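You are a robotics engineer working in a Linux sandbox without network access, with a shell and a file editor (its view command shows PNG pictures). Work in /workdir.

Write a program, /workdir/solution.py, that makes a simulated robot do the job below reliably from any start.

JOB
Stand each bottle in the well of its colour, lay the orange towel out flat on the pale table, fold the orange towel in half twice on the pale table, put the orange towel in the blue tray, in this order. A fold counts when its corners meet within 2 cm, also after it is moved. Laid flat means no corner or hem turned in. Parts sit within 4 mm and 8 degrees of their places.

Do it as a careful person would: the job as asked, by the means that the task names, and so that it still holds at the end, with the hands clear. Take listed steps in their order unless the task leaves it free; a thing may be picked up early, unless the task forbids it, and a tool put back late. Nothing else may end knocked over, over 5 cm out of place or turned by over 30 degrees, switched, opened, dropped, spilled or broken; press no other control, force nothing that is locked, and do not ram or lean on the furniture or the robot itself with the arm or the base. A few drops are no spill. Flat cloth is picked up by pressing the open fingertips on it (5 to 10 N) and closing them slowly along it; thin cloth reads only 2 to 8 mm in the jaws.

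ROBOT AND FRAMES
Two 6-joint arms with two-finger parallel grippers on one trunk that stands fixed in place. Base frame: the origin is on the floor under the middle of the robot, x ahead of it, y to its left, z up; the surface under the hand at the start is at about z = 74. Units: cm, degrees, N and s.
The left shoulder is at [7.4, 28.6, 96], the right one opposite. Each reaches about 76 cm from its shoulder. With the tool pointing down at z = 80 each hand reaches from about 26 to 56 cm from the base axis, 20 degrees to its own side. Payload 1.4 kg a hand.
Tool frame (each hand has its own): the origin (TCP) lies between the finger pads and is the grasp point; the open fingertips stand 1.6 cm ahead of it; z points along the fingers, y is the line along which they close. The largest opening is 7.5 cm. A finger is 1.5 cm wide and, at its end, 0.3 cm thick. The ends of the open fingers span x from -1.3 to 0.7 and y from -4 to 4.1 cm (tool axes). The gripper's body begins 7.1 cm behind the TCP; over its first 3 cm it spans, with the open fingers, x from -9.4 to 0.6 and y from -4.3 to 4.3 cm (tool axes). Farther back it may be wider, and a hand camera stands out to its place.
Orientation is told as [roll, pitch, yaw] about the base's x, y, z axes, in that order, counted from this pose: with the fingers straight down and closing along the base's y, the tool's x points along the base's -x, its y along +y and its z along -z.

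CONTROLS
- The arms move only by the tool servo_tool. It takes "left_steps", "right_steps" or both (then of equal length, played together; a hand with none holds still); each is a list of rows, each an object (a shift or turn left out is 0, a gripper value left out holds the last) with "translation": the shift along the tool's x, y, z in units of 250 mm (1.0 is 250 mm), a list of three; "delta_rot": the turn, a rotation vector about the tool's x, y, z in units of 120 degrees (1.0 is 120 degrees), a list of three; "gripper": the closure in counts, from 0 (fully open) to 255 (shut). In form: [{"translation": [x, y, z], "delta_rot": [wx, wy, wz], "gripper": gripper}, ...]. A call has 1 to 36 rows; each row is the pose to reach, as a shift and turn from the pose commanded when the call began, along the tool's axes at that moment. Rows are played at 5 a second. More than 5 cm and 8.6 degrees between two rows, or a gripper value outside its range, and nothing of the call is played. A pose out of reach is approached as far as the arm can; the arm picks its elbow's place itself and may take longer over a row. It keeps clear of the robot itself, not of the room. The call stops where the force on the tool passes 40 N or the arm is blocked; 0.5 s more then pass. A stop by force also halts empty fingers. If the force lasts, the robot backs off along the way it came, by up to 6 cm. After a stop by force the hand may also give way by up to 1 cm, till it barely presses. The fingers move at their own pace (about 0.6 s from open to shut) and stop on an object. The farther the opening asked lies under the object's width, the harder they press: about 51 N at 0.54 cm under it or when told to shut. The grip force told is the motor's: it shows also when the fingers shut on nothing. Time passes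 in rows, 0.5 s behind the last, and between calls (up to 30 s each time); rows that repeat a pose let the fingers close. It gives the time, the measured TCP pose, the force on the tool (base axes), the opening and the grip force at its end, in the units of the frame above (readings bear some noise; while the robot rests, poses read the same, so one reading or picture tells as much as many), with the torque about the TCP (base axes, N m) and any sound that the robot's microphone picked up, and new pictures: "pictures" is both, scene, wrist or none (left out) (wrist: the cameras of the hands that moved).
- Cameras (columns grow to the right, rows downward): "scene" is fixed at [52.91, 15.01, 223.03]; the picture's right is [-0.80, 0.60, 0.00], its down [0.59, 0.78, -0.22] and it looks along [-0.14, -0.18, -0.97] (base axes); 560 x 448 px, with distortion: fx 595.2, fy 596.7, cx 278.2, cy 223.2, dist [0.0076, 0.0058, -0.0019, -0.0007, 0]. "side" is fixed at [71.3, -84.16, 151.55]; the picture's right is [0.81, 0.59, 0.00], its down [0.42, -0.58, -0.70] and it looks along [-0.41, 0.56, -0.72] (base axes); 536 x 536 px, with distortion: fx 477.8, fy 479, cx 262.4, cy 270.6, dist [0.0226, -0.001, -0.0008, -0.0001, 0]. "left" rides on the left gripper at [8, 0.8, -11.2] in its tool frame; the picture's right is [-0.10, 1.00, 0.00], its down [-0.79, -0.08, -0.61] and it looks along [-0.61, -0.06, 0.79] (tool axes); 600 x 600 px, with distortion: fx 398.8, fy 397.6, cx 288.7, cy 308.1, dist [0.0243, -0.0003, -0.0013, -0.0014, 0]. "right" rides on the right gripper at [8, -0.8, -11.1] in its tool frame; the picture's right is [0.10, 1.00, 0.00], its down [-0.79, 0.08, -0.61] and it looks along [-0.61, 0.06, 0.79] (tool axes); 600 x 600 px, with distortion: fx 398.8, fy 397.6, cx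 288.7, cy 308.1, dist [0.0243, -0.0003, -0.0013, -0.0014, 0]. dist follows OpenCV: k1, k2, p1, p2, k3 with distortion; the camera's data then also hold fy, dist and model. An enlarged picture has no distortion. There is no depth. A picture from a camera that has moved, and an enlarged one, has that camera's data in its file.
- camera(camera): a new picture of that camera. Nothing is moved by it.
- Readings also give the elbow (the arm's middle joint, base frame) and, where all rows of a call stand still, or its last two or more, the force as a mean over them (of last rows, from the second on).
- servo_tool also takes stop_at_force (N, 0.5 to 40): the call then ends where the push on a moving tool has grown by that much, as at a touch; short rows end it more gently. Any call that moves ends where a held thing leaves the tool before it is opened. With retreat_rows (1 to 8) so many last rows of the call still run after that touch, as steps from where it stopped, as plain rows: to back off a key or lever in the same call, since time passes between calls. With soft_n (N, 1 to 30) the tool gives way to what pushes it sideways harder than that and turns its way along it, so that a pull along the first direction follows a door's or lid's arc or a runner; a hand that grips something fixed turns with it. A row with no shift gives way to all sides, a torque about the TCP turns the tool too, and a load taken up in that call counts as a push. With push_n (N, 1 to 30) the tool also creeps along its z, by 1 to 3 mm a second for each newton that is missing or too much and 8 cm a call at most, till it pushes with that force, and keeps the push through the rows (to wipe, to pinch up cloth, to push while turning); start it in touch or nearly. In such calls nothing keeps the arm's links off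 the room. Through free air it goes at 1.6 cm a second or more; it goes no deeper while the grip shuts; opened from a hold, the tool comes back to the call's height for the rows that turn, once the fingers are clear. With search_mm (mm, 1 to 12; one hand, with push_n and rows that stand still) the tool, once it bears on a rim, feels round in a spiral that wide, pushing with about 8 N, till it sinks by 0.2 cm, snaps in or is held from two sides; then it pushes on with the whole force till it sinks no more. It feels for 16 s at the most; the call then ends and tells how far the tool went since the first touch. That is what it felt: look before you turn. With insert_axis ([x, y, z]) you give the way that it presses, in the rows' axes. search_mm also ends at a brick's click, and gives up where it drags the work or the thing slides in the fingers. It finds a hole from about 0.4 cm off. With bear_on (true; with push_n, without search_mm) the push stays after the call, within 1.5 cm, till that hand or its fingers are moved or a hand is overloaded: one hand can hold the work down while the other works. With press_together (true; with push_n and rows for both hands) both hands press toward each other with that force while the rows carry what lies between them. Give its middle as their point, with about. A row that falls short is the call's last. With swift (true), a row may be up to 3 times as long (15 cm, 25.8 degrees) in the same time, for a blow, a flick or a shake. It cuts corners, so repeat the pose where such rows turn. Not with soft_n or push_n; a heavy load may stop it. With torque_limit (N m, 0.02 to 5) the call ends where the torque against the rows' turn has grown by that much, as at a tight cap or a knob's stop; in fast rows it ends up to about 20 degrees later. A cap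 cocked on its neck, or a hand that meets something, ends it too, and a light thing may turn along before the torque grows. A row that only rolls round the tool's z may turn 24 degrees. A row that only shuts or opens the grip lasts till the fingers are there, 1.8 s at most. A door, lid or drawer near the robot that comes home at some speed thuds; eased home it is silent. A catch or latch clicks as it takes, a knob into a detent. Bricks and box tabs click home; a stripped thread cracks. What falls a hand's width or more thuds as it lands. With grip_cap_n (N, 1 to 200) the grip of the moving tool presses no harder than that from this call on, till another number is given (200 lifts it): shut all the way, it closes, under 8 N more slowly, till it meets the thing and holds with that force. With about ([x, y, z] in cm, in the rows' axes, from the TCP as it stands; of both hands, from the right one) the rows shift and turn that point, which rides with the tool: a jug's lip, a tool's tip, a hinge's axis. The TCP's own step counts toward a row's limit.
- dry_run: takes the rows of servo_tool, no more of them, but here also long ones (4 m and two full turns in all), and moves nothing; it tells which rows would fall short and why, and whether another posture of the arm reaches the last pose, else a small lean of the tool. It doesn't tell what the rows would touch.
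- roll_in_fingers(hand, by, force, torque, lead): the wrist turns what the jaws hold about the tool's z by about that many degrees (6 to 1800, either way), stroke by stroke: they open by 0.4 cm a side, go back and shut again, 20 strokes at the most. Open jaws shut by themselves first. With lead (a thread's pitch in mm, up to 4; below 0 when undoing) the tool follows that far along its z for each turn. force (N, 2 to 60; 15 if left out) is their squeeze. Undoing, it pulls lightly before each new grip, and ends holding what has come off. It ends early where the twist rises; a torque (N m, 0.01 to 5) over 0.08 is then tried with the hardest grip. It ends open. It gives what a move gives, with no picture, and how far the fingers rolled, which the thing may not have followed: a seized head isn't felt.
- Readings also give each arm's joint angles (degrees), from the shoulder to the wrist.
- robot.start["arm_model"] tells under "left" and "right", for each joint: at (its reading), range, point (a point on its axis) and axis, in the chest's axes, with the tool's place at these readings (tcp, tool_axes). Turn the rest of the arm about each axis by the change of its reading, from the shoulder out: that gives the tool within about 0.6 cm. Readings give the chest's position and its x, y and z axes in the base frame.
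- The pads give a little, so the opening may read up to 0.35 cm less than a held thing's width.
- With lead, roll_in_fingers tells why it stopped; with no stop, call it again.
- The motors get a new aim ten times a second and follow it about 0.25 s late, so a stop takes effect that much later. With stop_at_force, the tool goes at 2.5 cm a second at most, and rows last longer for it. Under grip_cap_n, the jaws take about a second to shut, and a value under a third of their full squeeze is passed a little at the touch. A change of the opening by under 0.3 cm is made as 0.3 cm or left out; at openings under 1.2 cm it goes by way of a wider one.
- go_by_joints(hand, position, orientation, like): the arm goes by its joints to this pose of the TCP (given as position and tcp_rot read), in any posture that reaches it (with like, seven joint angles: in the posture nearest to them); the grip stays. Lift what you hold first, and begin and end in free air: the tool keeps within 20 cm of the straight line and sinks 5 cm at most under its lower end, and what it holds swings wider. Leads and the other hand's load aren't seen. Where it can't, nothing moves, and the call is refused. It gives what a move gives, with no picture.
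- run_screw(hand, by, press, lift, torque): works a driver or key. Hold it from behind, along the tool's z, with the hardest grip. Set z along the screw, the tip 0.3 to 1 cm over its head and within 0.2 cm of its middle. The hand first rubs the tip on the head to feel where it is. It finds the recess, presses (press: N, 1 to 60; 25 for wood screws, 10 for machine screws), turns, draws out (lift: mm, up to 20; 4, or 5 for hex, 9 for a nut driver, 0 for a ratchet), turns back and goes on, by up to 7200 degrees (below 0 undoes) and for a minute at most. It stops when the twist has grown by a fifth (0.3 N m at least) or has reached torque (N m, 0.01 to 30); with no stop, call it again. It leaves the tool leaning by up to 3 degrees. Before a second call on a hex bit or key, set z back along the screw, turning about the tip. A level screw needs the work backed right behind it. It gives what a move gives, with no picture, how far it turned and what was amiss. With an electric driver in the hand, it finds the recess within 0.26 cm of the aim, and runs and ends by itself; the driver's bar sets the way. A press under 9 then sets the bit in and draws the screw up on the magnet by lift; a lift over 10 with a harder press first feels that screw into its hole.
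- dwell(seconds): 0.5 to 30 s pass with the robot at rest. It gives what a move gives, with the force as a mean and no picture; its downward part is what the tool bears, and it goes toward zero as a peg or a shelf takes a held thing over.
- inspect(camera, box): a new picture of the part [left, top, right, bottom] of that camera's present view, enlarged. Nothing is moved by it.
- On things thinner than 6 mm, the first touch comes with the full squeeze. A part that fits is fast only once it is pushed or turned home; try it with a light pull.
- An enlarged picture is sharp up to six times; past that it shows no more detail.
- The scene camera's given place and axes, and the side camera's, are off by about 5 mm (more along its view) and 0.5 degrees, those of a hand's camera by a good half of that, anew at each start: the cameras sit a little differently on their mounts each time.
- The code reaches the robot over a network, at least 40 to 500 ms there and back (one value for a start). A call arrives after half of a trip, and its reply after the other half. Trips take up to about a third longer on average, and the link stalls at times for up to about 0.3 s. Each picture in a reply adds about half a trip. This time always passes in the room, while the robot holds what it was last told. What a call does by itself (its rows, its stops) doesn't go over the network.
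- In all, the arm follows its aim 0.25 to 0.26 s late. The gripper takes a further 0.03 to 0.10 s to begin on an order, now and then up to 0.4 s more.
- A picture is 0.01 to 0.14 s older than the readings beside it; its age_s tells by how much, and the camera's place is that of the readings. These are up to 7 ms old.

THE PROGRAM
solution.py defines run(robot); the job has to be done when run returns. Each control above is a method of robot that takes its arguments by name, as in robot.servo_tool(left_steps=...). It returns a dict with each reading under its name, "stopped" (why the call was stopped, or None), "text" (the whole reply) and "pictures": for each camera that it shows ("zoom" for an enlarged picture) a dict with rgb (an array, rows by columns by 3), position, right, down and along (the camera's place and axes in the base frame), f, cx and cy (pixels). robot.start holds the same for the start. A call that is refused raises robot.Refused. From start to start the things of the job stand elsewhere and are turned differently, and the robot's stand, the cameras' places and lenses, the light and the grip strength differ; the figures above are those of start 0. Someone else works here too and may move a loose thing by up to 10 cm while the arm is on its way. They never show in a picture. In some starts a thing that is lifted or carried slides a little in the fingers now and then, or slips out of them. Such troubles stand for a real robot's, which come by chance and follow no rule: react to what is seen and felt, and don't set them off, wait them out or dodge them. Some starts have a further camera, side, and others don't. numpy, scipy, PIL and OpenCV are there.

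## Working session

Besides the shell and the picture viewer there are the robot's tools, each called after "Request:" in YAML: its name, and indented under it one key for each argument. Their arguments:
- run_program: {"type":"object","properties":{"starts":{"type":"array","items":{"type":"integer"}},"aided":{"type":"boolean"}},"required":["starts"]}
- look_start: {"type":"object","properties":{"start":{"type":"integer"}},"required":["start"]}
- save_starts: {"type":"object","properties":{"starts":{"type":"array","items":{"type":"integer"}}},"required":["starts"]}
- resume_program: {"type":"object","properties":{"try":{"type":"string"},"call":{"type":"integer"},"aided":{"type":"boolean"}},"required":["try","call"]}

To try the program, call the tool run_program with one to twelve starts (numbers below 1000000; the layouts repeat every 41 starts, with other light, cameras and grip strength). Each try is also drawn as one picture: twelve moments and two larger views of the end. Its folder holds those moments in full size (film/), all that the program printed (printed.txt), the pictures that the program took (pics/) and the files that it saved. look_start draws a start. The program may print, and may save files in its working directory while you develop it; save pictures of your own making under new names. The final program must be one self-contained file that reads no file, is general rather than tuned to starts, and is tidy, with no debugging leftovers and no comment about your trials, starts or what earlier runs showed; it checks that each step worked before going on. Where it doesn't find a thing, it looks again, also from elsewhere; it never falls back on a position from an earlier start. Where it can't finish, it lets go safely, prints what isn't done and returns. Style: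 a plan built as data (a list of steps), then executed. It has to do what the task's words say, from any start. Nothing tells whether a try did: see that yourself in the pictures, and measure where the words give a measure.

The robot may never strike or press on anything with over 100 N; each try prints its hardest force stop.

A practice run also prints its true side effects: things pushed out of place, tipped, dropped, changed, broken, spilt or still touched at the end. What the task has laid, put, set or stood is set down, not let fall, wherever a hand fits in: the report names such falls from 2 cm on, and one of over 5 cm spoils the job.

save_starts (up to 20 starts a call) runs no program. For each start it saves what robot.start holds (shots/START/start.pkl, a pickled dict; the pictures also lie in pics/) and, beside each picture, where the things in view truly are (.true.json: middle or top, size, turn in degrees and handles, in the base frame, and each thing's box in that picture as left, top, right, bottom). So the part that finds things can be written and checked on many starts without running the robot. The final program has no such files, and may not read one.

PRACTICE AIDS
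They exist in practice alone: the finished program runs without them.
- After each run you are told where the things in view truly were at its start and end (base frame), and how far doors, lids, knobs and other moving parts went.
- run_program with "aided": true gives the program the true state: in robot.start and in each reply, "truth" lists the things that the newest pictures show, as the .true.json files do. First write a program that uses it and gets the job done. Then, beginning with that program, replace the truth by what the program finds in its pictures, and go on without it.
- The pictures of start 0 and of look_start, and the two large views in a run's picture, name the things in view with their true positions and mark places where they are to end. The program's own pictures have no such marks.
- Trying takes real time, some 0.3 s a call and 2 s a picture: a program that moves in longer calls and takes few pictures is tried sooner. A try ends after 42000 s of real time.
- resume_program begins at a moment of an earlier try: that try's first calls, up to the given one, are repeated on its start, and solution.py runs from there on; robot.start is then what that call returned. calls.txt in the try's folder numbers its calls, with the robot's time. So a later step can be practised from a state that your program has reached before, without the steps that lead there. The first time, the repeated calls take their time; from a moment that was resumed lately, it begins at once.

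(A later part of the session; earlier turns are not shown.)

```bash
cd /workdir; cat > dev/d4.py <<'EOF'
from d2 import *
for d in data(sys.argv[1]):
    if not d['glance'] or not d['prev']: continue
    v=d['v'];n=LAY[d['kind']];o=find_towel(v,hid(v),n*LAYER)
    t=find_top(v,o,n*LAYER)[0];ts=fit_sheet(t);c=d['corners']
    p=data(d['prev'])[0];sheet=fit_sheet(find_towel(p['v'],hid(p['v']),n/2*LAYER));near=edge_between(*sheet.corners[:2])
    g=mkview(d['glance']);far=find_far_edge(find_towel(g,hid(g),n/2*LAYER),near,sheet.sides[2]+0.3)
    T=local(far,ts.corners)[:,:2];c=local(far,c)[:,:2];w=sheet.sides[2]/2
    if n==2:
        m=np.array([T[3]-[0,w],T[2]+[0,w]]);tr=np.array([c[1]-c[0],c[2]-c[3]])
        print(d['key'][:16].ljust(16),'true',*tr,'meas',*m,'err',*(m-tr),'w %.1f'%(2*w))
    else:
        m=(T[2]+[0,w])*[1,-1];c=c*[1,-1];tr=c[3]-c[:2].max(0)
        print(d['key'][:16].ljust(16),'true',tr,'meas',m,'err',m-tr,'w %.1f'%(2*w),'crease',T[3]-[0,w])
EOF
python3 dev/d4.py fold1,fold2
```

```text
fold1_072s10_387 true [ 0.1  1.6] [ 1.3  2.2] meas [-0.1  1.4] [ 1.1  2.0] err [-0.1 -0.2] [-0.3 -0.2] w 28.6
fold1_072s11_240 true [ 0.2  1.8] [ 1.7  2.2] meas [-0.1  1.7] [ 1.2  2.4] err [-0.3 -0.1] [-0.5  0.2] w 29.0
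fold1_072s13_426 true [-0.7  1.3] [ 1.6  1.7] meas [-2.0  1.3] [ 1.2  1.8] err [-1.3  0.0] [-0.4  0.1] w 29.0
fold1_072s3_470  true [-0.2  1.1] [ 1.3  2.4] meas [-0.2  0.8] [ 0.6  2.4] err [-0.1 -0.3] [-0.6 -0.0] w 29.1
fold1_072s6_240  true [-0.2  1.6] [ 1.3  2.5] meas [-0.7  1.2] [ 0.5  2.8] err [-0.5 -0.4] [-0.8  0.3] w 29.6
fold1_075s10_243 true [-5.6  0.3] [-5.7  1.3] meas [-6.4  0.5] [-7.1  0.6] err [-0.8  0.1] [-1.4 -0.8] w 29.3
fold1_075s11_190 true [-5.1  0.6] [-4.3  1.8] meas [-5.6  1.1] [-4.8  3.0] err [-0.5  0.6] [-0.4  1.2] w 29.3
fold1_075s12_313 true [-0.0  0.1] [ 0.3  0.8] meas [-0.6 -0.3] [-0.8  0.5] err [-0.5 -0.4] [-1.0 -0.3] w 29.3
fold1_075s13_276 true [-0.4 -0.4] [ 1.0  2.5] meas [-1.0 -0.0] [ 0.4  2.6] err [-0.6  0.4] [-0.6  0.1] w 29.1
fold1_075s1_311  true [ 1.6 -0.0] [ 0.5  2.1] meas [ 0.9 -0.4] [-0.2  2.4] err [-0.7 -0.3] [-0.8  0.3] w 29.2
fold1_075s3_252  true [ 1.1  0.3] [ 0.1  1.7] meas [ 0.3  0.1] [-1.0  0.7] err [-0.8 -0.2] [-1.0 -1.0] w 28.8
fold1_075s4_254  true [-5.5  0.8] [-6.4  1.1] meas [-6.1  0.5] [-7.3  1.3] err [-0.7 -0.3] [-0.9  0.2] w 29.4
fold1_075s5_318  true [-0.1 -0.4] [-0.8 -0.1] meas [-1.2 -0.4] [-1.4  0.2] err [-1.1 -0.0] [-0.6  0.3] w 29.1
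fold1_075s6_294  true [-5.8 -0.4] [-3.0  2.0] meas [-7.0  0.3] [-3.6  1.4] err [-1.2  0.7] [-0.6 -0.5] w 29.6
fold1_075s6_480  true [-5.5  0.6] [-6.7  0.2] meas [-6.7  0.8] [-5.6  1.2] err [-1.2  0.2] [ 1.1  1.0] w 29.4
fold1_075s7_379  true [ 0.4  1.0] [-1.6  1.6] meas [-6.0  0.6] [-8.1  1.8] err [-6.4 -0.4] [-6.5  0.2] w 29.3
fold1_075s9_274  true [ 0.2 -0.6] [ 0.2  0.3] meas [ 0.6 -1.0] [-0.3  0.4] err [ 0.3 -0.4] [-0.5  0.1] w 29.4
fold2_072s10_415 true [-1.0 -0.9] meas [-0.8 -0.8] err [ 0.3  0.1] w 22.1 crease [-0.6 -1.2]
fold2_072s11_268 true [-0.2 -1.7] meas [-0.2 -1.9] err [-0.0 -0.2] w 22.6 crease [ 0.2 -0.9]
fold2_072s13_453 true [-0.6 -2.0] meas [-0.9 -0.9] err [-0.3  1.1] w 21.1 crease [-0.9  0.2]
fold2_072s3_497  true [-1.5 -0.1] meas [-1.7  0.6] err [-0.2  0.8] w 21.9 crease [-0.1 -1.7]
fold2_072s6_268  true [-1.9 -1.7] meas [-2.4 -1.4] err [-0.6  0.3] w 22.6 crease [ 0.1 -1.2]
fold2_075s10_270 true [-1.2 -1.0] meas [-1.6 -0.9] err [-0.4  0.1] w 21.3 crease [-1.8  0.2]
fold2_075s11_217 true [-3.2 -0.6] meas [-1.9 -1.2] err [ 1.3 -0.6] w 21.9 crease [-1.0  0.0]
fold2_075s12_340 true [-1.2 -2.0] meas [-1.4 -1.8] err [-0.3  0.2] w 22.4 crease [-2.1 -1.4]
fold2_075s13_303 true [ 0.6 -1.0] meas [ 0.1 -0.5] err [-0.6  0.5] w 22.0 crease [-1.3 -0.7]
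fold2_075s1_338  true [-2.4 -2.0] meas [-2.4 -1.6] err [-0.1  0.4] w 22.9 crease [-0.6 -0.9]
fold2_075s3_280  true [-1.0 -0.5] meas [-1.2 -0.4] err [-0.2  0.1] w 22.4 crease [-0.7 -1.0]
fold2_075s4_281  true [-2.3 -0.8] meas [-2.4 -0.7] err [-0.0  0.1] w 21.7 crease [ 0.5 -1.4]
fold2_075s5_345  true [-2.3 -0.9] meas [-2.7 -0.6] err [-0.4  0.3] w 22.1 crease [-1.7 -0.4]
fold2_075s6_321  true [-1.2 -1.2] meas [-1.6 -0.8] err [-0.4  0.3] w 21.7 crease [ 0.6 -1.2]
fold2_075s6_507  true [-3.5 -0.1] meas [-2.6 -0.5] err [ 0.9 -0.4] w 21.7 crease [-0.5 -0.9]
fold2_075s9_301  true [-1.6 -0.5] meas [-0.9 -0.4] err [ 0.7  0.1] w 22.3 crease [-0.7 -1.3]
```

```bash
cd /workdir; cat > /tmp/e.py <<'EOF'
import sys; sys.path.insert(0,'/workdir/dev')
from ed import *
sub('p6_towel_see','''    contours = cv2.findContours(mask.astype(np.uint8), cv2.RETR_EXTERNAL, cv2.CHAIN_APPROX_NONE)[0]
    points = smoothed(grid.point(max(contours, key=cv2.contourArea)[:, 0, ::-1]), 2)
    along = np.r_[0, np.cumsum(norm(np.diff(points, axis=0)))]
    points = np.stack([np.interp(np.arange(0, along[-1], 0.25), along, v) for v in points.T], -1)
    beside''','''    points = traced(mask, grid)
    beside''')
sub('p6_towel_see','''def smoothed(loop, sigma):''','''def traced(mask, grid):
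    contours = cv2.findContours(mask.astype(np.uint8), cv2.RETR_EXTERNAL, cv2.CHAIN_APPROX_NONE)[0]
    if not contours:
        raise Trouble("the orange towel cannot be made out")
    points = smoothed(grid.point(max(contours, key=cv2.contourArea)[:, 0, ::-1]), 2)
    along = np.r_[0, np.cumsum(norm(np.diff(points, axis=0)))]
    return np.stack([np.interp(np.arange(0, along[-1], 0.25), along, v) for v in points.T], -1)


def sharp_edges(shade, step):
    """How much more a picture changes across a short line than it does round about."""
    offsets, rises = at_height(step * (np.indices((31, 31)).T - 15), 0), []
    for facing in range(0, 180, 12):
        across, along, _ = (offsets @ turn("z", facing)).T
        kernels = (across * np.exp(-(across / width) ** 2 - (along / 0.7) ** 2) for width in (0.13, 0.45))
        fine, broad = (cv2.filter2D(shade, -1, kernel / np.sum(kernel * across)) for kernel in kernels)
        rises.append(np.minimum(abs(fine), (fine - broad) * np.sign(fine)))
    return np.max(rises, axis=0)


def find_top(view, outline, height):
    """The outline of the towel's top layer, whose edges shade the layers under it."""
    grid, z = Grid(outline.points.min(0) - 2, outline.points.max(0) + 2, 0.08), TABLE_Z + height
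    cloth = mask_from_above(view, coloured(view, "orange"), grid, z)
    shade = np.log(view.from_above(view.rgb[..., :2].sum(-1, dtype=np.float32), grid, z) + 10)
    edges = sharp_edges(shade, grid.step)
    plain = morph(cloth & (edges < 2.4 * np.median(edges[cloth])), cv2.MORPH_ERODE, 3)
    points = traced(morph((patches(plain) or [plain])[0], cv2.MORPH_DILATE, 6) & cloth, grid)
    return Outline(points, view.shows(points, 4))


def smoothed(loop, sigma):''')
open('/workdir/src/p6_towel_see.py','a').write('''# Outward from the folded towel's corners: left and right of the hems, and left of the first crease.
OUTWARD = np.array([[1, 1], [1, -1], [-1, 1]])


def hem_frame(outline):
    """The folded towel's frame, whose x points out over the hems.

    These lie first ahead, then to the right, and after the second fold to the right or behind.
    """
    sheet = fit_sheet(outline)
    ways = bearing(sheet.pose.R[:, 0]) + np.arange(0, 360, 90)
    likely = heading(-45 if sheet.sides.mean() > TOWEL_LENGTH / 2 else -135)
    doubt = abs(np.roll(sheet.sides, -1) - TOWEL_LENGTH / 2) - heading(ways) @ likely
    return frame(sheet.pose.p, ways[doubt.argmin()])


def corner_reach(points, hems):
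    """How far points reach outward at each corner, along both axes of the folded towel."""
    seen = local(hems, points)[:, :2] * OUTWARD[:, None]
    return np.array([q[norm(q - q[q.sum(1).argmax()]) < 2.8].max(0) for q in seen])


''')
EOF
python3 /tmp/e.py; python3 dev/build.py all; cat > dev/d4.py <<'EOF'
from d0 import *
np.set_printoptions(precision=1,suppress=True,linewidth=220,floatmode='fixed',sign=' ')
E={}
for d in data(sys.argv[1]):
    if not d['prev'] or d['kind']=='put' and d['prev'][:3]=='put': continue
    v=d['v'];n=LAY[d['kind']];o=find_towel(v,hid(v),n*LAYER)
    t=find_top(v,o,n*LAYER);H=hem_frame(o);c=local(H,d['corners'])[:,:2]
    U,T=corner_reach(o.points,H),corner_reach(t.points,H)
    G=U
    if d['glance']:
        p=data(d['prev'])[0];sheet=fit_sheet(find_towel(p['v'],hid(p['v']),n/2*LAYER));near=edge_between(*sheet.corners[:2])
        g=mkview(d['glance']);w=sheet.sides[2]+0.3;far=find_far_edge(find_towel(g,hid(g),n/2*LAYER),near,w)
        G=corner_reach(placed(far,[[0,w/2,0],[0,-w/2,0]]),H)
    B=np.minimum(G,U)
    if n==2:
        tr=np.array([c[1]-c[0],c[2]-c[3]])*OUTWARD[:2];m=(T-B)[:2];e=(m-tr).ravel();e2=((U-T)[:2]-np.maximum(-tr,0)).ravel()
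        print(d['key'][:16].ljust(16),'true',*tr,'meas',*m,'err',e,'G-U',*(G-U)[:2],'recess err',e2)
    else:
        tr=c[3]-c[:2].max(0);m=(T-B)[0];e=m-tr;e2=(U-T)[0]-(c.max(0)-c[3])
        print(d['key'][:16].ljust(16),'true',tr,'meas',m,'err',e,'G-U',(G-U)[0],'recess',(U-T)[0],'err',e2,'crease',(U-T)[2])
    if abs(c-c[0 if n==4 else [0,0,3,3]]).max()<3.5 and abs(e).max()<4: E.setdefault(d['kind'],[]).append(np.r_[e,e2])
np.set_printoptions(precision=2)
for k,e in E.items(): print(k,len(e),np.mean(e,0),np.std(e,0))
EOF
python3 dev/d4.py fold1,fold2,put | grep -v -E "s(10|11|4|6)_.*true \[-[3-9]"
```

```text
2661 lines
fold1_072s10_387 true [-0.1 -1.6] [-1.4  2.2] meas [21.0 -0.3] [ 22.3   1.2] err [21.1  1.3 23.6 -0.9] G-U [-21.1   0.2] [-22.4  -1.3] recess err [ 0.0 -1.3 -1.2  0.1]
fold1_072s11_240 true [-0.2 -1.8] [-1.7  2.2] meas [21.2 -0.1] [ 22.2   1.2] err [21.4  1.7 24.0 -1.0] G-U [-21.2   0.6] [-22.3  -1.4] recess err [-0.2 -1.7 -1.7  0.1]
fold1_072s13_426 true [-0.6  1.3] [ 1.7 -1.5] meas [-1.0  1.7] [ 1.4 -1.2] err [-0.4  0.4 -0.3  0.3] G-U [ 0.7 -1.8] [-1.5  0.2] recess err [ 0.4  0.1  0.1 -0.3]
fold1_072s3_470  true [-0.2  1.1] [ 1.3 -2.4] meas [ 0.1  1.5] [ 0.7 -1.9] err [ 0.2  0.4 -0.6  0.5] G-U [-0.2 -1.7] [-0.8 -0.1] recess err [-0.0  0.2  0.0 -0.4]
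fold1_072s6_240  true [-0.2  1.6] [ 1.3 -2.5] meas [-0.1  1.6] [ 0.7 -2.3] err [ 0.1  0.1 -0.7  0.2] G-U [-0.0 -1.7] [-0.7 -0.0] recess err [-0.1  0.1  0.0 -0.2]
fold1_072s6_294  true [ 1.2 -3.6] [-0.7  0.1] meas [-0.0 -0.2] [-0.0 -1.3] err [-1.3  3.4  0.7 -1.4] G-U [ 0.0  0.0] [ 0.0  0.0] recess err [ 0.0 -3.4 -0.7  1.3]
fold1_075s11_190 true [ 5.1 -0.8] [ 4.3  1.9] meas [20.3 -0.1] [ 22.6   1.1] err [15.3  0.7 18.4 -0.8] G-U [-20.3   0.7] [-22.6  -1.3] recess err [ 0.0 -0.7  0.0  0.2]
fold1_075s12_313 true [-0.0  0.1] [ 0.3 -0.9] meas [-0.1 -0.0] [-0.1 -0.3] err [-0.1 -0.1 -0.4  0.5] G-U [ 0.1 -0.1] [ 0.4  0.0] recess err [ 0.1  0.1  0.1 -0.5]
fold1_075s13_276 true [-0.4 -0.4] [ 1.0 -2.5] meas [-0.6  0.5] [ 0.5 -2.0] err [-0.2  0.9 -0.5  0.5] G-U [ 0.2 -0.4] [-0.4 -0.2] recess err [ 0.2 -0.4 -0.0 -0.3]
fold1_075s1_311  true [ 1.6 -0.0] [ 0.5 -2.1] meas [ 1.2 -0.1] [-0.1 -1.5] err [-0.4 -0.1 -0.6  0.6] G-U [-1.3  0.1] [-0.1  0.0] recess err [ 0.1  0.1  0.2 -0.6]
fold1_075s3_252  true [ 1.1  0.3] [ 0.0 -1.7] meas [ 0.7  0.1] [-0.0 -0.2] err [-0.3 -0.2 -0.0  1.5] G-U [-0.8 -0.4] [ 0.3 -0.3] recess err [ 0.1  0.2  0.0 -1.2]
fold1_075s5_318  true [-0.1 -0.4] [-0.8  0.1] meas [-0.6 -0.2] [-1.0  0.1] err [-0.5  0.2 -0.2 -0.0] G-U [ 0.3 -0.2] [ 0.0 -0.1] recess err [ 0.5  0.0  0.2  0.0]
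fold1_075s7_379  true [ 0.4  1.0] [-1.6 -1.6] meas [-5.9  0.8] [-7.5 -1.7] err [-6.3 -0.2 -5.8 -0.1] G-U [-0.1 -1.4] [ 0.3 -0.0] recess err [ 6.0  0.6  5.8  0.2]
fold1_075s9_274  true [ 0.2 -0.6] [ 0.2 -0.3] meas [ 0.7 -0.4] [-0.0 -0.1] err [ 0.5  0.2 -0.2  0.2] G-U [-0.7  0.1] [ 0.1  0.0] recess err [ 0.0 -0.2  0.0 -0.2]
fold2_072s10_415 true [-0.8 -1.1] meas [-0.2 -0.4] err [ 0.6  0.7] G-U [-1.3 -1.0] recess [ 1.5  1.4] err [-0.6  0.3] crease [ 0.8  1.4]
fold2_072s11_268 true [-1.7 -0.2] meas [-1.5  0.0] err [ 0.2  0.3] G-U [ 0.1 -1.1] recess [ 1.5  1.0] err [-0.2  0.2] crease [ 0.8  0.8]
fold2_072s13_453 true [-2.1 -0.6] meas [-0.6 -0.5] err [ 1.4  0.1] G-U [-1.0 -0.6] recess [ 1.6  1.1] err [-0.4  0.1] crease [ 0.1  1.4]
fold2_072s3_497  true [-0.1 -1.5] meas [ 0.7 -1.4] err [ 0.8  0.1] G-U [-0.8  0.2] recess [ 0.1  1.4] err [-0.1 -0.1] crease [ 1.2  0.5]
fold2_072s6_268  true [-1.7 -2.0] meas [-1.0 -2.1] err [ 0.7 -0.1] G-U [-0.3 -0.3] recess [ 1.3  2.4] err [-0.5  0.4] crease [ 0.7  0.8]
fold2_075s10_270 true [-1.0 -1.1] meas [-0.9 -0.9] err [ 0.1  0.2] G-U [-0.2  0.5] recess [ 1.1  0.9] err [ 0.1 -0.2] crease [ 0.2  1.4]
fold2_075s11_217 true [-0.6 -3.5] meas [-0.6 -0.8] err [ 0.0  2.7] G-U [ 0.7 -0.2] recess [ 0.6  0.9] err [-0.0 -2.5] crease [ 0.9  0.9]
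fold2_075s12_340 true [-2.0 -1.2] meas [-1.2 -1.4] err [ 0.8 -0.2] G-U [ 0.0 -0.7] recess [ 1.2  2.1] err [-0.8  0.3] crease [ 1.2  2.4]
fold2_075s13_303 true [-0.9  0.7] meas [-0.3  0.4] err [ 0.6 -0.3] G-U [-0.6 -1.0] recess [ 0.9  0.6] err [-0.5  0.2] crease [ 0.7  1.0]
fold2_075s1_338  true [-2.0 -2.4] meas [-0.9 -1.9] err [ 1.1  0.5] G-U [ 0.1 -0.4] recess [ 0.9  2.3] err [-1.1 -0.1] crease [ 0.6  0.9]
fold2_075s3_280  true [-0.5 -0.9] meas [-0.3 -0.8] err [ 0.3  0.1] G-U [ 0.2 -1.5] recess [ 0.3  2.3] err [-0.3  0.0] crease [ 0.7  0.9]
fold2_075s4_281  true [-0.8 -2.0] meas [-0.5 -1.1] err [ 0.2  0.9] G-U [-0.4  0.9] recess [ 1.0  1.1] err [ 0.2 -0.9] crease [ 0.5  0.3]
fold2_075s5_345  true [-0.8 -2.3] meas [-0.3 -2.3] err [ 0.5 -0.0] G-U [-0.4 -0.5] recess [ 0.7  2.8] err [-0.1  0.2] crease [ 0.2  2.1]
fold2_075s6_321  true [-1.1 -0.8] meas [-0.7 -1.4] err [ 0.4 -0.6] G-U [ 0.0 -0.4] recess [ 0.7  1.8] err [-0.4 -1.7] crease [ 0.8  1.3]
fold2_075s6_507  true [-0.1 -3.4] meas [-0.2 -1.7] err [-0.1  1.7] G-U [-0.3  0.5] recess [ 0.5  1.7] err [ 0.4 -1.7] crease [ 0.8  1.0]
fold2_075s9_301  true [-0.6 -1.6] meas [-0.2 -0.5] err [ 0.3  1.1] G-U [ 0.1 -1.5] recess [ 0.2  2.1] err [-0.3  0.1] crease [ 1.3  1.4]
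put_072s10_431   true [ 0.9 -1.4] meas [-0.3 -0.2] err [-1.1  1.2] G-U [ 0.0  0.0] recess [ 0.3  0.2] err [ 0.3 -1.2] crease [ 1.3  0.2]
put_072s11_286   true [ 0.6 -2.9] meas [ 0.0 -0.4] err [-0.5  2.5] G-U [ 0.0  0.0] recess [-0.0  0.4] err [-0.0 -2.5] crease [ 0.9  0.4]
put_072s13_471   true [-0.1  1.3] meas [-0.0 -0.2] err [ 0.1 -1.5] G-U [ 0.0  0.0] recess [ 0.0  0.2] err [-0.1  0.2] crease [ 0.3  0.2]
put_072s3_513    true [ 0.1  1.8] meas [ 0.0 -0.3] err [-0.1 -2.1] G-U [ 0.0  0.0] recess [-0.0  0.3] err [-0.0  0.3] crease [ 0.4  0.3]
put_072s6_284    true [-0.3 -0.1] meas [-0.1 -0.4] err [ 0.2 -0.3] G-U [ 0.0  0.0] recess [ 0.1  0.4] err [-0.2  0.3] crease [ 0.1  0.4]
put_075s10_289   true [-0.4 -1.5] meas [-0.2 -1.0] err [ 0.1  0.5] G-U [ 0.0  0.0] recess [ 0.2  1.0] err [-0.1 -0.5] crease [-0.1  2.1]
put_075s11_236   true [ 0.4 -3.2] meas [-0.1 -0.3] err [-0.5  2.8] G-U [ 0.0  0.0] recess [ 0.1  0.3] err [ 0.1 -2.8] crease [ 0.1  1.2]
put_075s12_360   true [-1.0 -0.9] meas [-0.9 -2.2] err [ 0.1 -1.3] G-U [ 0.0  0.0] recess [ 0.9  2.2] err [-0.1  0.1] crease [ 0.0  1.4]
put_075s13_322   true [-0.6  0.8] meas [-0.0 -0.3] err [ 0.5 -1.1] G-U [ 0.0  0.0] recess [ 0.0  0.3] err [-0.5  0.1] crease [ 0.1  1.0]
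put_075s1_357    true [ 0.1 -2.1] meas [-3.8 -1.2] err [-3.9  0.9] G-U [ 0.0  0.0] recess [ 3.8  1.2] err [ 3.8 -0.9] crease [ 1.0  0.7]
put_075s3_299    true [ 0.2 -1.5] meas [-0.2 -2.0] err [-0.3 -0.6] G-U [ 0.0  0.0] recess [ 0.2  2.0] err [ 0.2 -0.6] crease [ 0.2  0.3]
put_075s4_298    true [-0.4 -2.9] meas [-0.4 -1.2] err [ 0.0  1.7] G-U [ 0.0  0.0] recess [ 0.4  1.2] err [-0.0 -1.7] crease [ 0.2  2.1]
put_075s5_364    true [ 1.3 -2.6] meas [ 1.0 -3.1] err [-0.3 -0.5] G-U [ 0.0  0.0] recess [-1.0  3.1] err [-1.0 -0.4] crease [ 0.5  0.7]
put_075s6_526    true [ 0.6 -3.7] meas [ 0.0 -0.7] err [-0.5  3.0] G-U [ 0.0  0.0] recess [-0.0  0.7] err [-0.0 -3.0] crease [ 0.2  0.5]
put_075s9_317    true [ 0.3 -2.2] meas [-0.5 -2.3] err [-0.8 -0.1] G-U [ 0.0  0.0] recess [ 0.5  2.3] err [ 0.5 -0.1] crease [ 0.5  0.4]
fold1 9 [-0.13  0.20 -0.38  0.49  0.14  0.01  0.07 -0.42] [ 0.30  0.31  0.20  0.41  0.18  0.19  0.08  0.32]
fold2 11 [ 0.66  0.20 -0.44  0.14] [ 0.35  0.39  0.28  0.16]
put 7 [-0.61 -0.80  0.36 -0.10] [ 1.39  0.94  1.47  0.40]
```

```bash
cd /workdir; cat > /tmp/e.py <<'EOF'
import sys; sys.path.insert(0,'/workdir/dev')
from ed import *
sub('p6_towel_see','''    doubt = abs(np.roll(sheet.sides, -1) - TOWEL_LENGTH / 2) - heading(ways) @ likely''','''    depths = np.tile(sheet.sides[[1, 0]] + sheet.sides[[3, 2]], 2) / 2
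    doubt = abs(depths - TOWEL_LENGTH / 2) - heading(ways) @ likely''')
sub('p6_towel_see','def corner_reach(points, hems):','def corner_reach(points, hems, radius=1.0):')
sub('p6_towel_see','< 2.8].max(0)','< radius].max(0)')
EOF
python3 /tmp/e.py; python3 dev/build.py all; sed -i 's/corner_reach(o.points,H),/corner_reach(o.points,H,2.6),/' dev/d4.py;  python3 dev/d4.py fold1,fold2,turn | tail -4
cat > dev/d5.py <<'EOF'
from d0 import *
I=[];N=[]
for d in data(sys.argv[1]):
    v=d['v'];n=LAY[d['kind']];o=find_towel(v,hid(v),n*LAYER);t=find_top(v,o,n*LAYER);H=hem_frame(o)
    g=Grid.around(H.p,19 if n<4 else 15,0.06 if n<4 else .05);im=v.from_above(v.rgb,g,74+n*LAYER)
    px=lambda p:np.round(g.pixel(v.point(v.pixel(p),74+n*LAYER))).astype(np.int32)
    cv2.polylines(im,[px(at_height(t.points,74+n*LAYER))],True,(0,255,255),1);cv2.polylines(im,[px(at_height(o.points,74+.7*n*LAYER))],True,(255,255,255),1)
    I+=[im[::-1,::-1]];N+=[d['name']]
montage(I,int(sys.argv[2]),'/workdir/viz/a.jpg',N,int(sys.argv[3]))
EOF
python3 dev/d5.py put_075s1_357,put_075s3_299,put_075s5_364,put_075s9_317,put_075s12_360,put_075s13_322 3 560
```

```text
2662 lines
turn_075s9_283   true [ 0.1 -0.5] [ 0.2 -0.3] meas [-0.1 -0.4] [-0.2 -0.2] err [-0.2  0.0 -0.4  0.1] G-U [ 0.0  0.0] [ 0.0  0.0] recess err [ 0.1 -0.0  0.2 -0.1]
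fold1 11 [-0.09  0.05 -0.35  0.22  0.15  0.19 -0.00 -0.15] [ 0.30  0.21  0.22  0.37  0.14  0.15  0.17  0.30]
fold2 11 [ 0.50  0.14 -0.28  0.19] [ 0.32  0.37  0.19  0.15]
turn 11 [-0.42 -0.83 -0.84  0.04  0.14  0.13 -0.01 -0.06] [ 0.49  0.78  0.53  0.15  0.12  0.13  0.13  0.12]
```

View /workdir/viz/a.jpg

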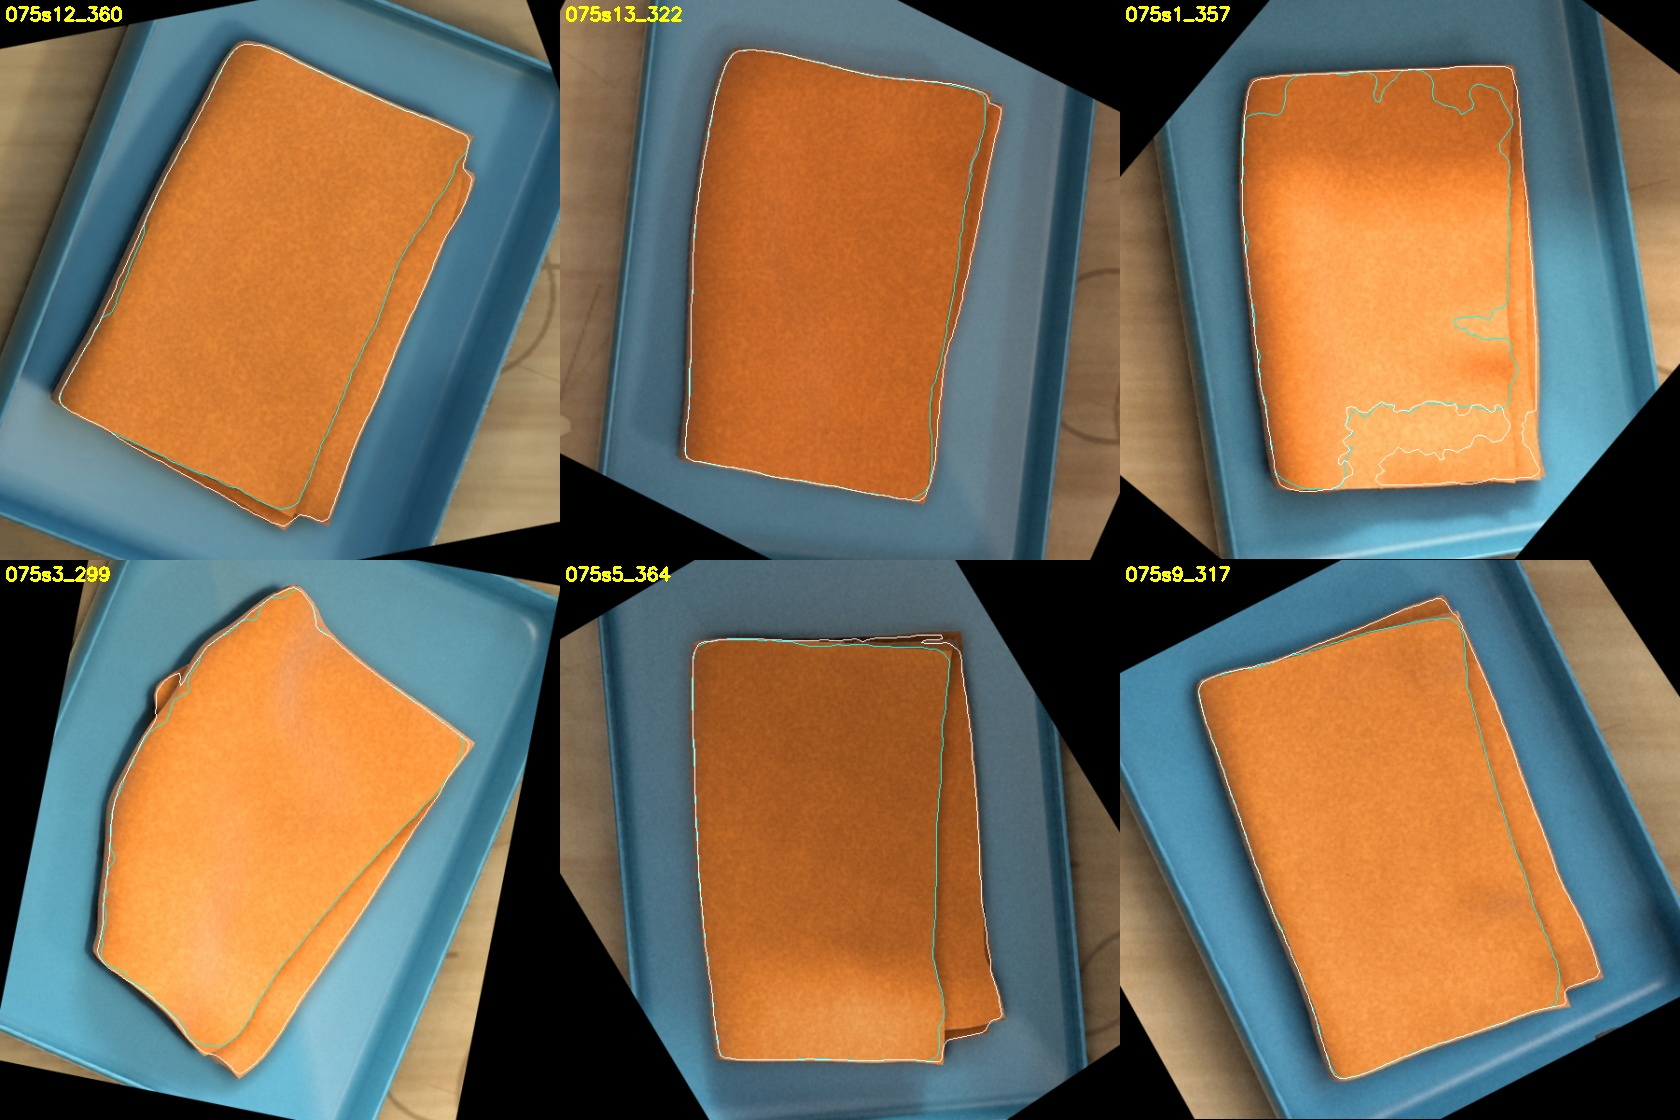

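```bash
cd /workdir; cat > /tmp/q.py <<'EOF'
import sys;sys.path.insert(0,'/workdir/dev')
from d0 import *
np.set_printoptions(precision=2,suppress=True)
d=data('put_075s1_357')[0];v=d['v'];o=find_towel(v,hid(v),2.4);c=fit_sheet(o).corners
print(v.balance)
for s in (.05,.1,.2,.4,.6,.9):
    p=c[1]+s*(c[3]-c[1])*[1,0,0]+[0,5,0];px=v.pixel(p)[None];print(s,sample(blurred(v.rgb,2),px),sample(blurred(tint(v),2),px))
# tint norm against brightness, for all pixels of hue 35..85, over full views of all starts
import collections
H=np.zeros((8,16))
for f in sorted(glob.glob('/workdir/runs/07[0-5]*/views.pkl'))[::2]:
    with open(f,'rb') as h:
        k=0
        while k<14:
            try: x=pickle.load(h)
            except Exception: break
            if x['name']!='scene' or x['n']<40: continue
            k+=1
            if k%4: continue
            w=mkview(x);t=tint(w);m=abs(bearing(t)-58)<30
            H+=np.histogram2d(blurred(w.rgb[...,0],1)[m],norm(t)[m],[[0,100,180,220,235,245,250,253,256],np.arange(17)*.06+.1])[0]
print((np.arange(16)*.06+.13).round(2));print((H/H.sum(1,keepdims=True)*100).round().astype(int),H.sum(1).astype(int))
EOF
python3 /tmp/q.py
```

```text
[1.4  1.47 1.47]
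0.05 [[253.07 182.96 104.61]] [[0.23 0.46]]
0.1 [[252.92 191.64 115.32]] [[0.18 0.41]]
0.2 [[253.3  170.21  89.41]] [[0.3  0.53]]
0.4 [[253.41 172.33  91.81]] [[0.29 0.52]]
0.6 [[253.34 164.09  82.57]] [[0.34 0.57]]
0.9 [[202.63 106.67  41.01]] [[0.53 0.8 ]]
[0.13 0.19 0.25 0.31 0.37 0.43 0.49 0.55 0.61 0.67 0.73 0.79 0.85 0.91 0.97 1.03]
[[ 6 12 14 38 15  6  3  2  1  1  1  0  0  0  0  0]
 [ 1  1 20 58  5  1  0  0  0  0  0  0  1  1  7  3]
 [ 0  1 22 12  0  0  0  0  0  0  1  1  1 13 46  3]
 [ 0  0 24  3  0  0  0  0  0  0  0  1  2 30 37  0]
 [ 0  0 13  1  0  0  0  0  0  0  0  0  1 49 34  0]
 [ 0  1 11  0  0  0  0  0  0  0  1  1  2 73 11  0]
 [ 0  1  8  0  0  0  0  0  0  0  1  5 26 58  1  0]
 [ 0  3  7  0  0  1  0  0  0  1  6 29 42 12  0  0]] [2405024 8458294 1801182  229292  134863   66474   72572   59749]
```

```bash
cd /workdir; cat > /tmp/e.py <<'EOF'
import sys; sys.path.insert(0,'/workdir/dev')
from ed import *
fn('p4_see','coloured','''def coloured(view, colour, strength=1.0):
    hue, tolerance, least = HUES[colour]
    # Where strong light overexposes the towel, it pales and turns yellowish.
    tints, glare = tint(view), (view.rgb[..., 0] > 248) & (colour == "orange")
    return ((abs(wrapped(bearing(tints) - hue - 10 * glare)) < tolerance)
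            & (norm(tints) > strength * least - 0.15 * glare))
''')
sub('p4_see','''            & (view.rgb[..., 1] * view.balance[1] > 55))''','''            & (view.rgb[..., 1] * view.balance[1] > 55) & ~coloured(view, "orange"))''')
sub('p6_towel_see','''    shade = np.log(view.from_above(view.rgb[..., :2].sum(-1, dtype=np.float32), grid, z) + 10)
    edges = sharp_edges(shade, grid.step)
''','''    green = view.from_above(view.rgb[..., 1].astype(np.float32), grid, z)
    edges = sharp_edges(np.log(green + 10), grid.step)
''')
EOF
python3 /tmp/e.py; python3 dev/build.py all; python3 dev/d4.py fold1,fold2,turn | tail -3;python3 dev/d5.py put_075s1_357,put_075s3_299,put_075s5_364,put_075s13_322,fold2_072s10,fold2_072s3,fold2_075s3,fold2_075s13,fold1_075s3,fold1_075s12,fold1_075s9,fold1_075s5 4 480
```

```text
2664 lines
fold1 11 [-0.09  0.07 -0.32  0.25  0.15  0.17 -0.03 -0.18] [ 0.28  0.20  0.21  0.36  0.15  0.13  0.18  0.28]
fold2 11 [ 0.48  0.17 -0.26  0.16] [ 0.31  0.38  0.18  0.16]
turn 11 [-0.40 -0.85 -0.84  0.05  0.11  0.15 -0.02 -0.06] [ 0.49  0.82  0.53  0.14  0.13  0.16  0.13  0.12]
```

View /workdir/viz/a.jpg

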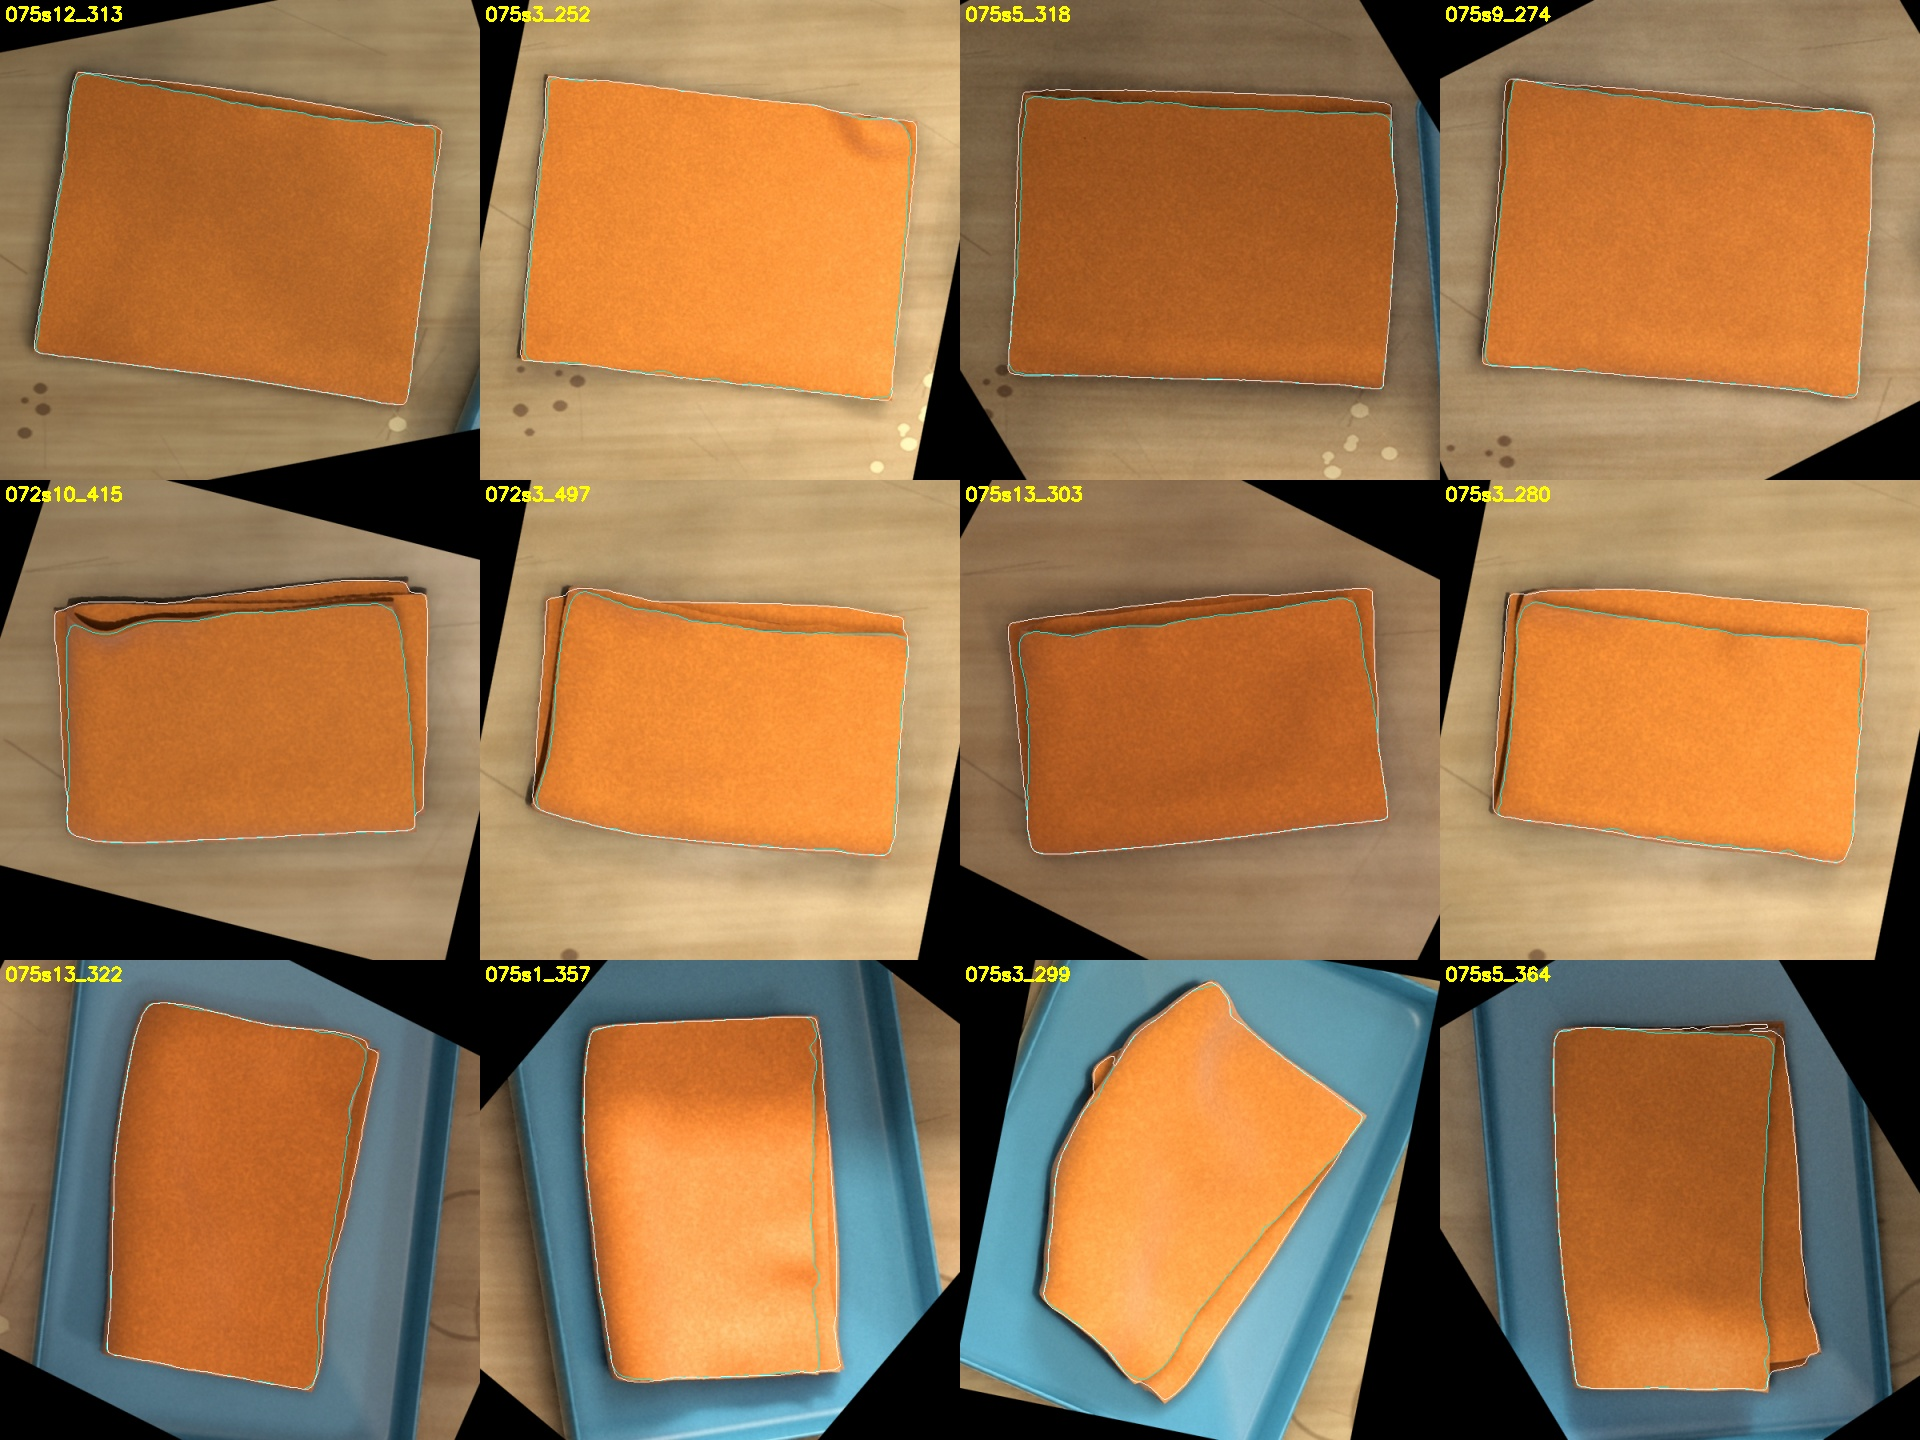

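```bash
cd /workdir; cat > dev/d6.py <<'EOF'
from d0 import *
np.set_printoptions(precision=1,suppress=True,linewidth=220,floatmode='fixed',sign=' ')
I=[];N=[];R=[]
for f in sorted(glob.glob('/workdir/dev/ds/flat_*.pkl')):
    d=pickle.load(open(f,'rb'));c=d['corners']
    s=norm(np.roll(c,1,0)-c)
    if not (np.all((abs(s-29.3)<1)|(abs(s-45)<1.2)) and np.ptp(c[:,2])<0.8): continue
    v=mkview(d['view']);room=Room()
    try: room.towel=o=find_towel(v,hid(v))
    except Trouble: continue
    if not lies_flat(room): continue
    t=find_top(v,o,LAYER);gap=norm(o.points[:,None,:2]-t.points[:,:2]).min(1).max();gap2=norm(o.points[:,None,:2]-t.points[:,:2]).min(0).max()
    R.append((gap,gap2))
    if max(gap,gap2)>1.0:
        g=Grid.around(o.points.mean(0),27,0.1);im=v.from_above(v.rgb,g,74.6);cv2.polylines(im,[np.round(g.pixel(t.points)).astype(np.int32)],True,(0,255,255),1);I.append(im[::-1,::-1]);N.append(d['name']);print(d['name'],gap,gap2)
print(len(R),np.percentile(R,[50,90,99],axis=0))
if I: montage(I[:18],6,'/workdir/viz/a.jpg',N,320)
EOF
python3 dev/d6.py
```

```text
102 [[ 0.3  0.3]
 [ 0.5  0.5]
 [ 0.6  0.6]]
```

```bash
cd /workdir; grep -E "STEP|TROUBLE|TOWEL|in reach|take corners|slide|LAID" runs/075_start2/log.txt | cut -c1-210 | sed -n '8,200p' | awk -F'[][ ]' '$3+0>380' | head -50
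```

```text
[246 408s] LAID shake_out
[249 412s] TOWEL area 1060.88 at [ 48.63 -15.12] -11.72 sides [29.19 36.84 28.98 34.54] ragged 1.06 flaws [0.6, 1.1, 0.3, 0.3]
[249 412s] STEP lay the towel out flat 4
[249 412s] take corners 1.61 {'left': (np.float64(41.0), array([ 0.17,  0.12, -0.98])), 'right': (np.float64(-67.0), array([-0.02,  0.11, -0.99]))}
[264 450s] LAID draw_out
[267 454s] TOWEL area 1294.51 at [ 45.11 -19.39] -14.69 sides [29.42 41.05 28.9  44.28] ragged 0.73 flaws [3.5, 0.3, 1.1, 0.6]
[267 454s] STEP lay the towel out flat 5
[267 454s] take corners 2.33 {'left': (np.float64(44.0), array([-0.06, -0.09, -0.99])), 'right': (np.float64(-59.0), array([-0.08,  0.19, -0.98]))}
[282 487s] LAID shake_out
[285 492s] TOWEL area 940.85 at [ 49.27 -19.73] -4.98 sides [29.42 29.78 29.6  32.28] ragged 1.22 flaws [0.2, 0.5, 1.4, 19.4, 0.6]
[285 492s] STEP lay the towel out flat 6
[285 492s] take corners 3.5 {'left': (np.float64(50.0), array([ 0.02, -0.02, -1.  ])), 'right': (np.float64(-58.0), array([ 0.19, -0.25, -0.95]))}
[300 528s] LAID draw_out
[303 532s] TOWEL area 1343.71 at [ 47.06 -15.25] -6.52 sides [28.68 44.28 29.23 44.87] ragged 1.37 flaws [0.1, 1.0, 1.0, 1.7]
[303 532s] STEP lay the towel out flat 7
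[303 532s] take corners 0.67 {'left': (np.float64(47.0), array([-0.05, -0.09, -0.99])), 'right': (np.float64(-61.0), array([-0.08,  0.19, -0.98]))}
[318 567s] LAID shake_out
[321 571s] TOWEL area 1009.43 at [ 49.83 -16.77] -9.33 sides [29.35 33.21 28.02 33.65] ragged 1.25 flaws [0.6, 5.2, 1.5, 0.3]
[321 571s] STEP lay the towel out flat 8
[321 571s] take corners 1.09 {'left': (np.float64(45.0), array([ 0.17,  0.13, -0.98])), 'right': (np.float64(-63.0), array([ 0.02,  0.01, -1.  ]))}
[336 608s] LAID draw_out
[339 612s] TOWEL area 1334.33 at [ 42.68 -17.34] -12.08 sides [28.43 44.41 29.04 44.74] ragged 0.8 flaws [0.6, 0.5, 2.3, 2.1]
[339 612s] STEP fold the towel in half 1
[339 612s] in reach 1 inf
[339 612s] slide ((10, 10), (10, -10)) 4.08 inf {'left': (array([-180.  , -175.92]), array([0.59, 0.59])), 'right': (array([105.  , 109.08]), array([0., 0.]))}
[339 612s] slide ((7, 10), (7, -10)) 4.08 2.88 {'left': (array([-15.  , -10.92]), array([-0.59, -0.59])), 'right': (array([-45.  , -40.92]), array([0., 0.]))}
[348 627s] TOWEL area 1338.94 at [ 45.04 -16.9 ] -15.57 sides [29.28 43.73 29.03 44.73] ragged 0.9 flaws [0.3, 0.5, 2.6, 0.9]
[348 627s] STEP fold the towel in half 2
[348 627s] in reach 1 inf
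[348 627s] slide ((10, 10), (10, -10)) 7.57 inf {'left': (array([-180.  , -172.43]), array([0.59, 0.59])), 'right': (array([-105.  ,  -97.43]), array([0., 0.]))}
[348 627s] slide ((7, 10), (7, -10)) 7.57 inf {'left': (array([-180.  , -172.43]), array([0.59, 0.59])), 'right': (array([90.  , 97.57]), array([0., 0.]))}
[348 627s] slide ((4, 10), (4, -10)) 7.57 2.88 {'left': (array([-15.  ,  -7.43]), array([-0.59, -0.59])), 'right': (array([-30.  , -22.43]), array([0., 0.]))}
[357 644s] TOWEL area 1304.48 at [ 45.92 -16.6 ] -16.49 sides [29.2  42.66 28.84 43.47] ragged 1.0 flaws [0.5, 0.4, 2.3, 0.5]
[357 644s] STEP lay the towel out flat 9
[357 644s] take corners 5.27 {'left': (np.float64(38.0), array([ 0.02, -0.02, -1.  ])), 'right': (np.float64(-62.0), array([-0.07,  0.2 , -0.98]))}
[372 676s] LAID shake_out
[375 681s] TOWEL area 951.9 at [ 48.03 -17.07] -10.99 sides [28.88 31.3  30.03 32.21] ragged 0.66 flaws [0.4, 3.4, 0.6, 0.8]
[375 681s] STEP lay the towel out flat 10
[375 681s] take corners 0.96 {'left': (np.float64(44.0), array([ 0.17,  0.12, -0.98])), 'right': (np.float64(-64.0), array([ 0.02,  0.01, -1.  ]))}
[390 717s] LAID draw_out
[393 722s] TOWEL area 1333.19 at [ 46.3  -16.64] -9.05 sides [29.   43.68 28.83 44.65] ragged 1.35 flaws [0.3, 1.7, 0.7, 2.2]
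[393 722s] STEP lay the towel out flat 11
[393 722s] take corners 1.67 {'left': (np.float64(45.0), array([-0.05, -0.09, -0.99])), 'right': (np.float64(-58.0), array([-0.09,  0.19, -0.98]))}
[408 755s] LAID shake_out
[411 760s] TOWEL area 920.13 at [ 47.51 -16.59] -7.93 sides [28.67 32.05 29.62 30.14] ragged 1.17 flaws [1.3, 5.6, 0.1, 0.2]
[411 760s] STEP lay the towel out flat 12
[411 760s] take corners 0.78 {'left': (np.float64(44.0), array([ 0.09,  0.05, -0.99])), 'right': (np.float64(-64.0), array([ 0.02,  0.01, -1.  ]))}
[426 797s] LAID draw_out
[429 801s] TOWEL area 1206.08 at [ 44.31 -17.33] -7.87 sides [28.15 39.65 28.85 41.45] ragged 1.45 flaws [2.3, 0.2, 2.0, 1.5]
[429 801s] STEP lay the towel out flat 13
```

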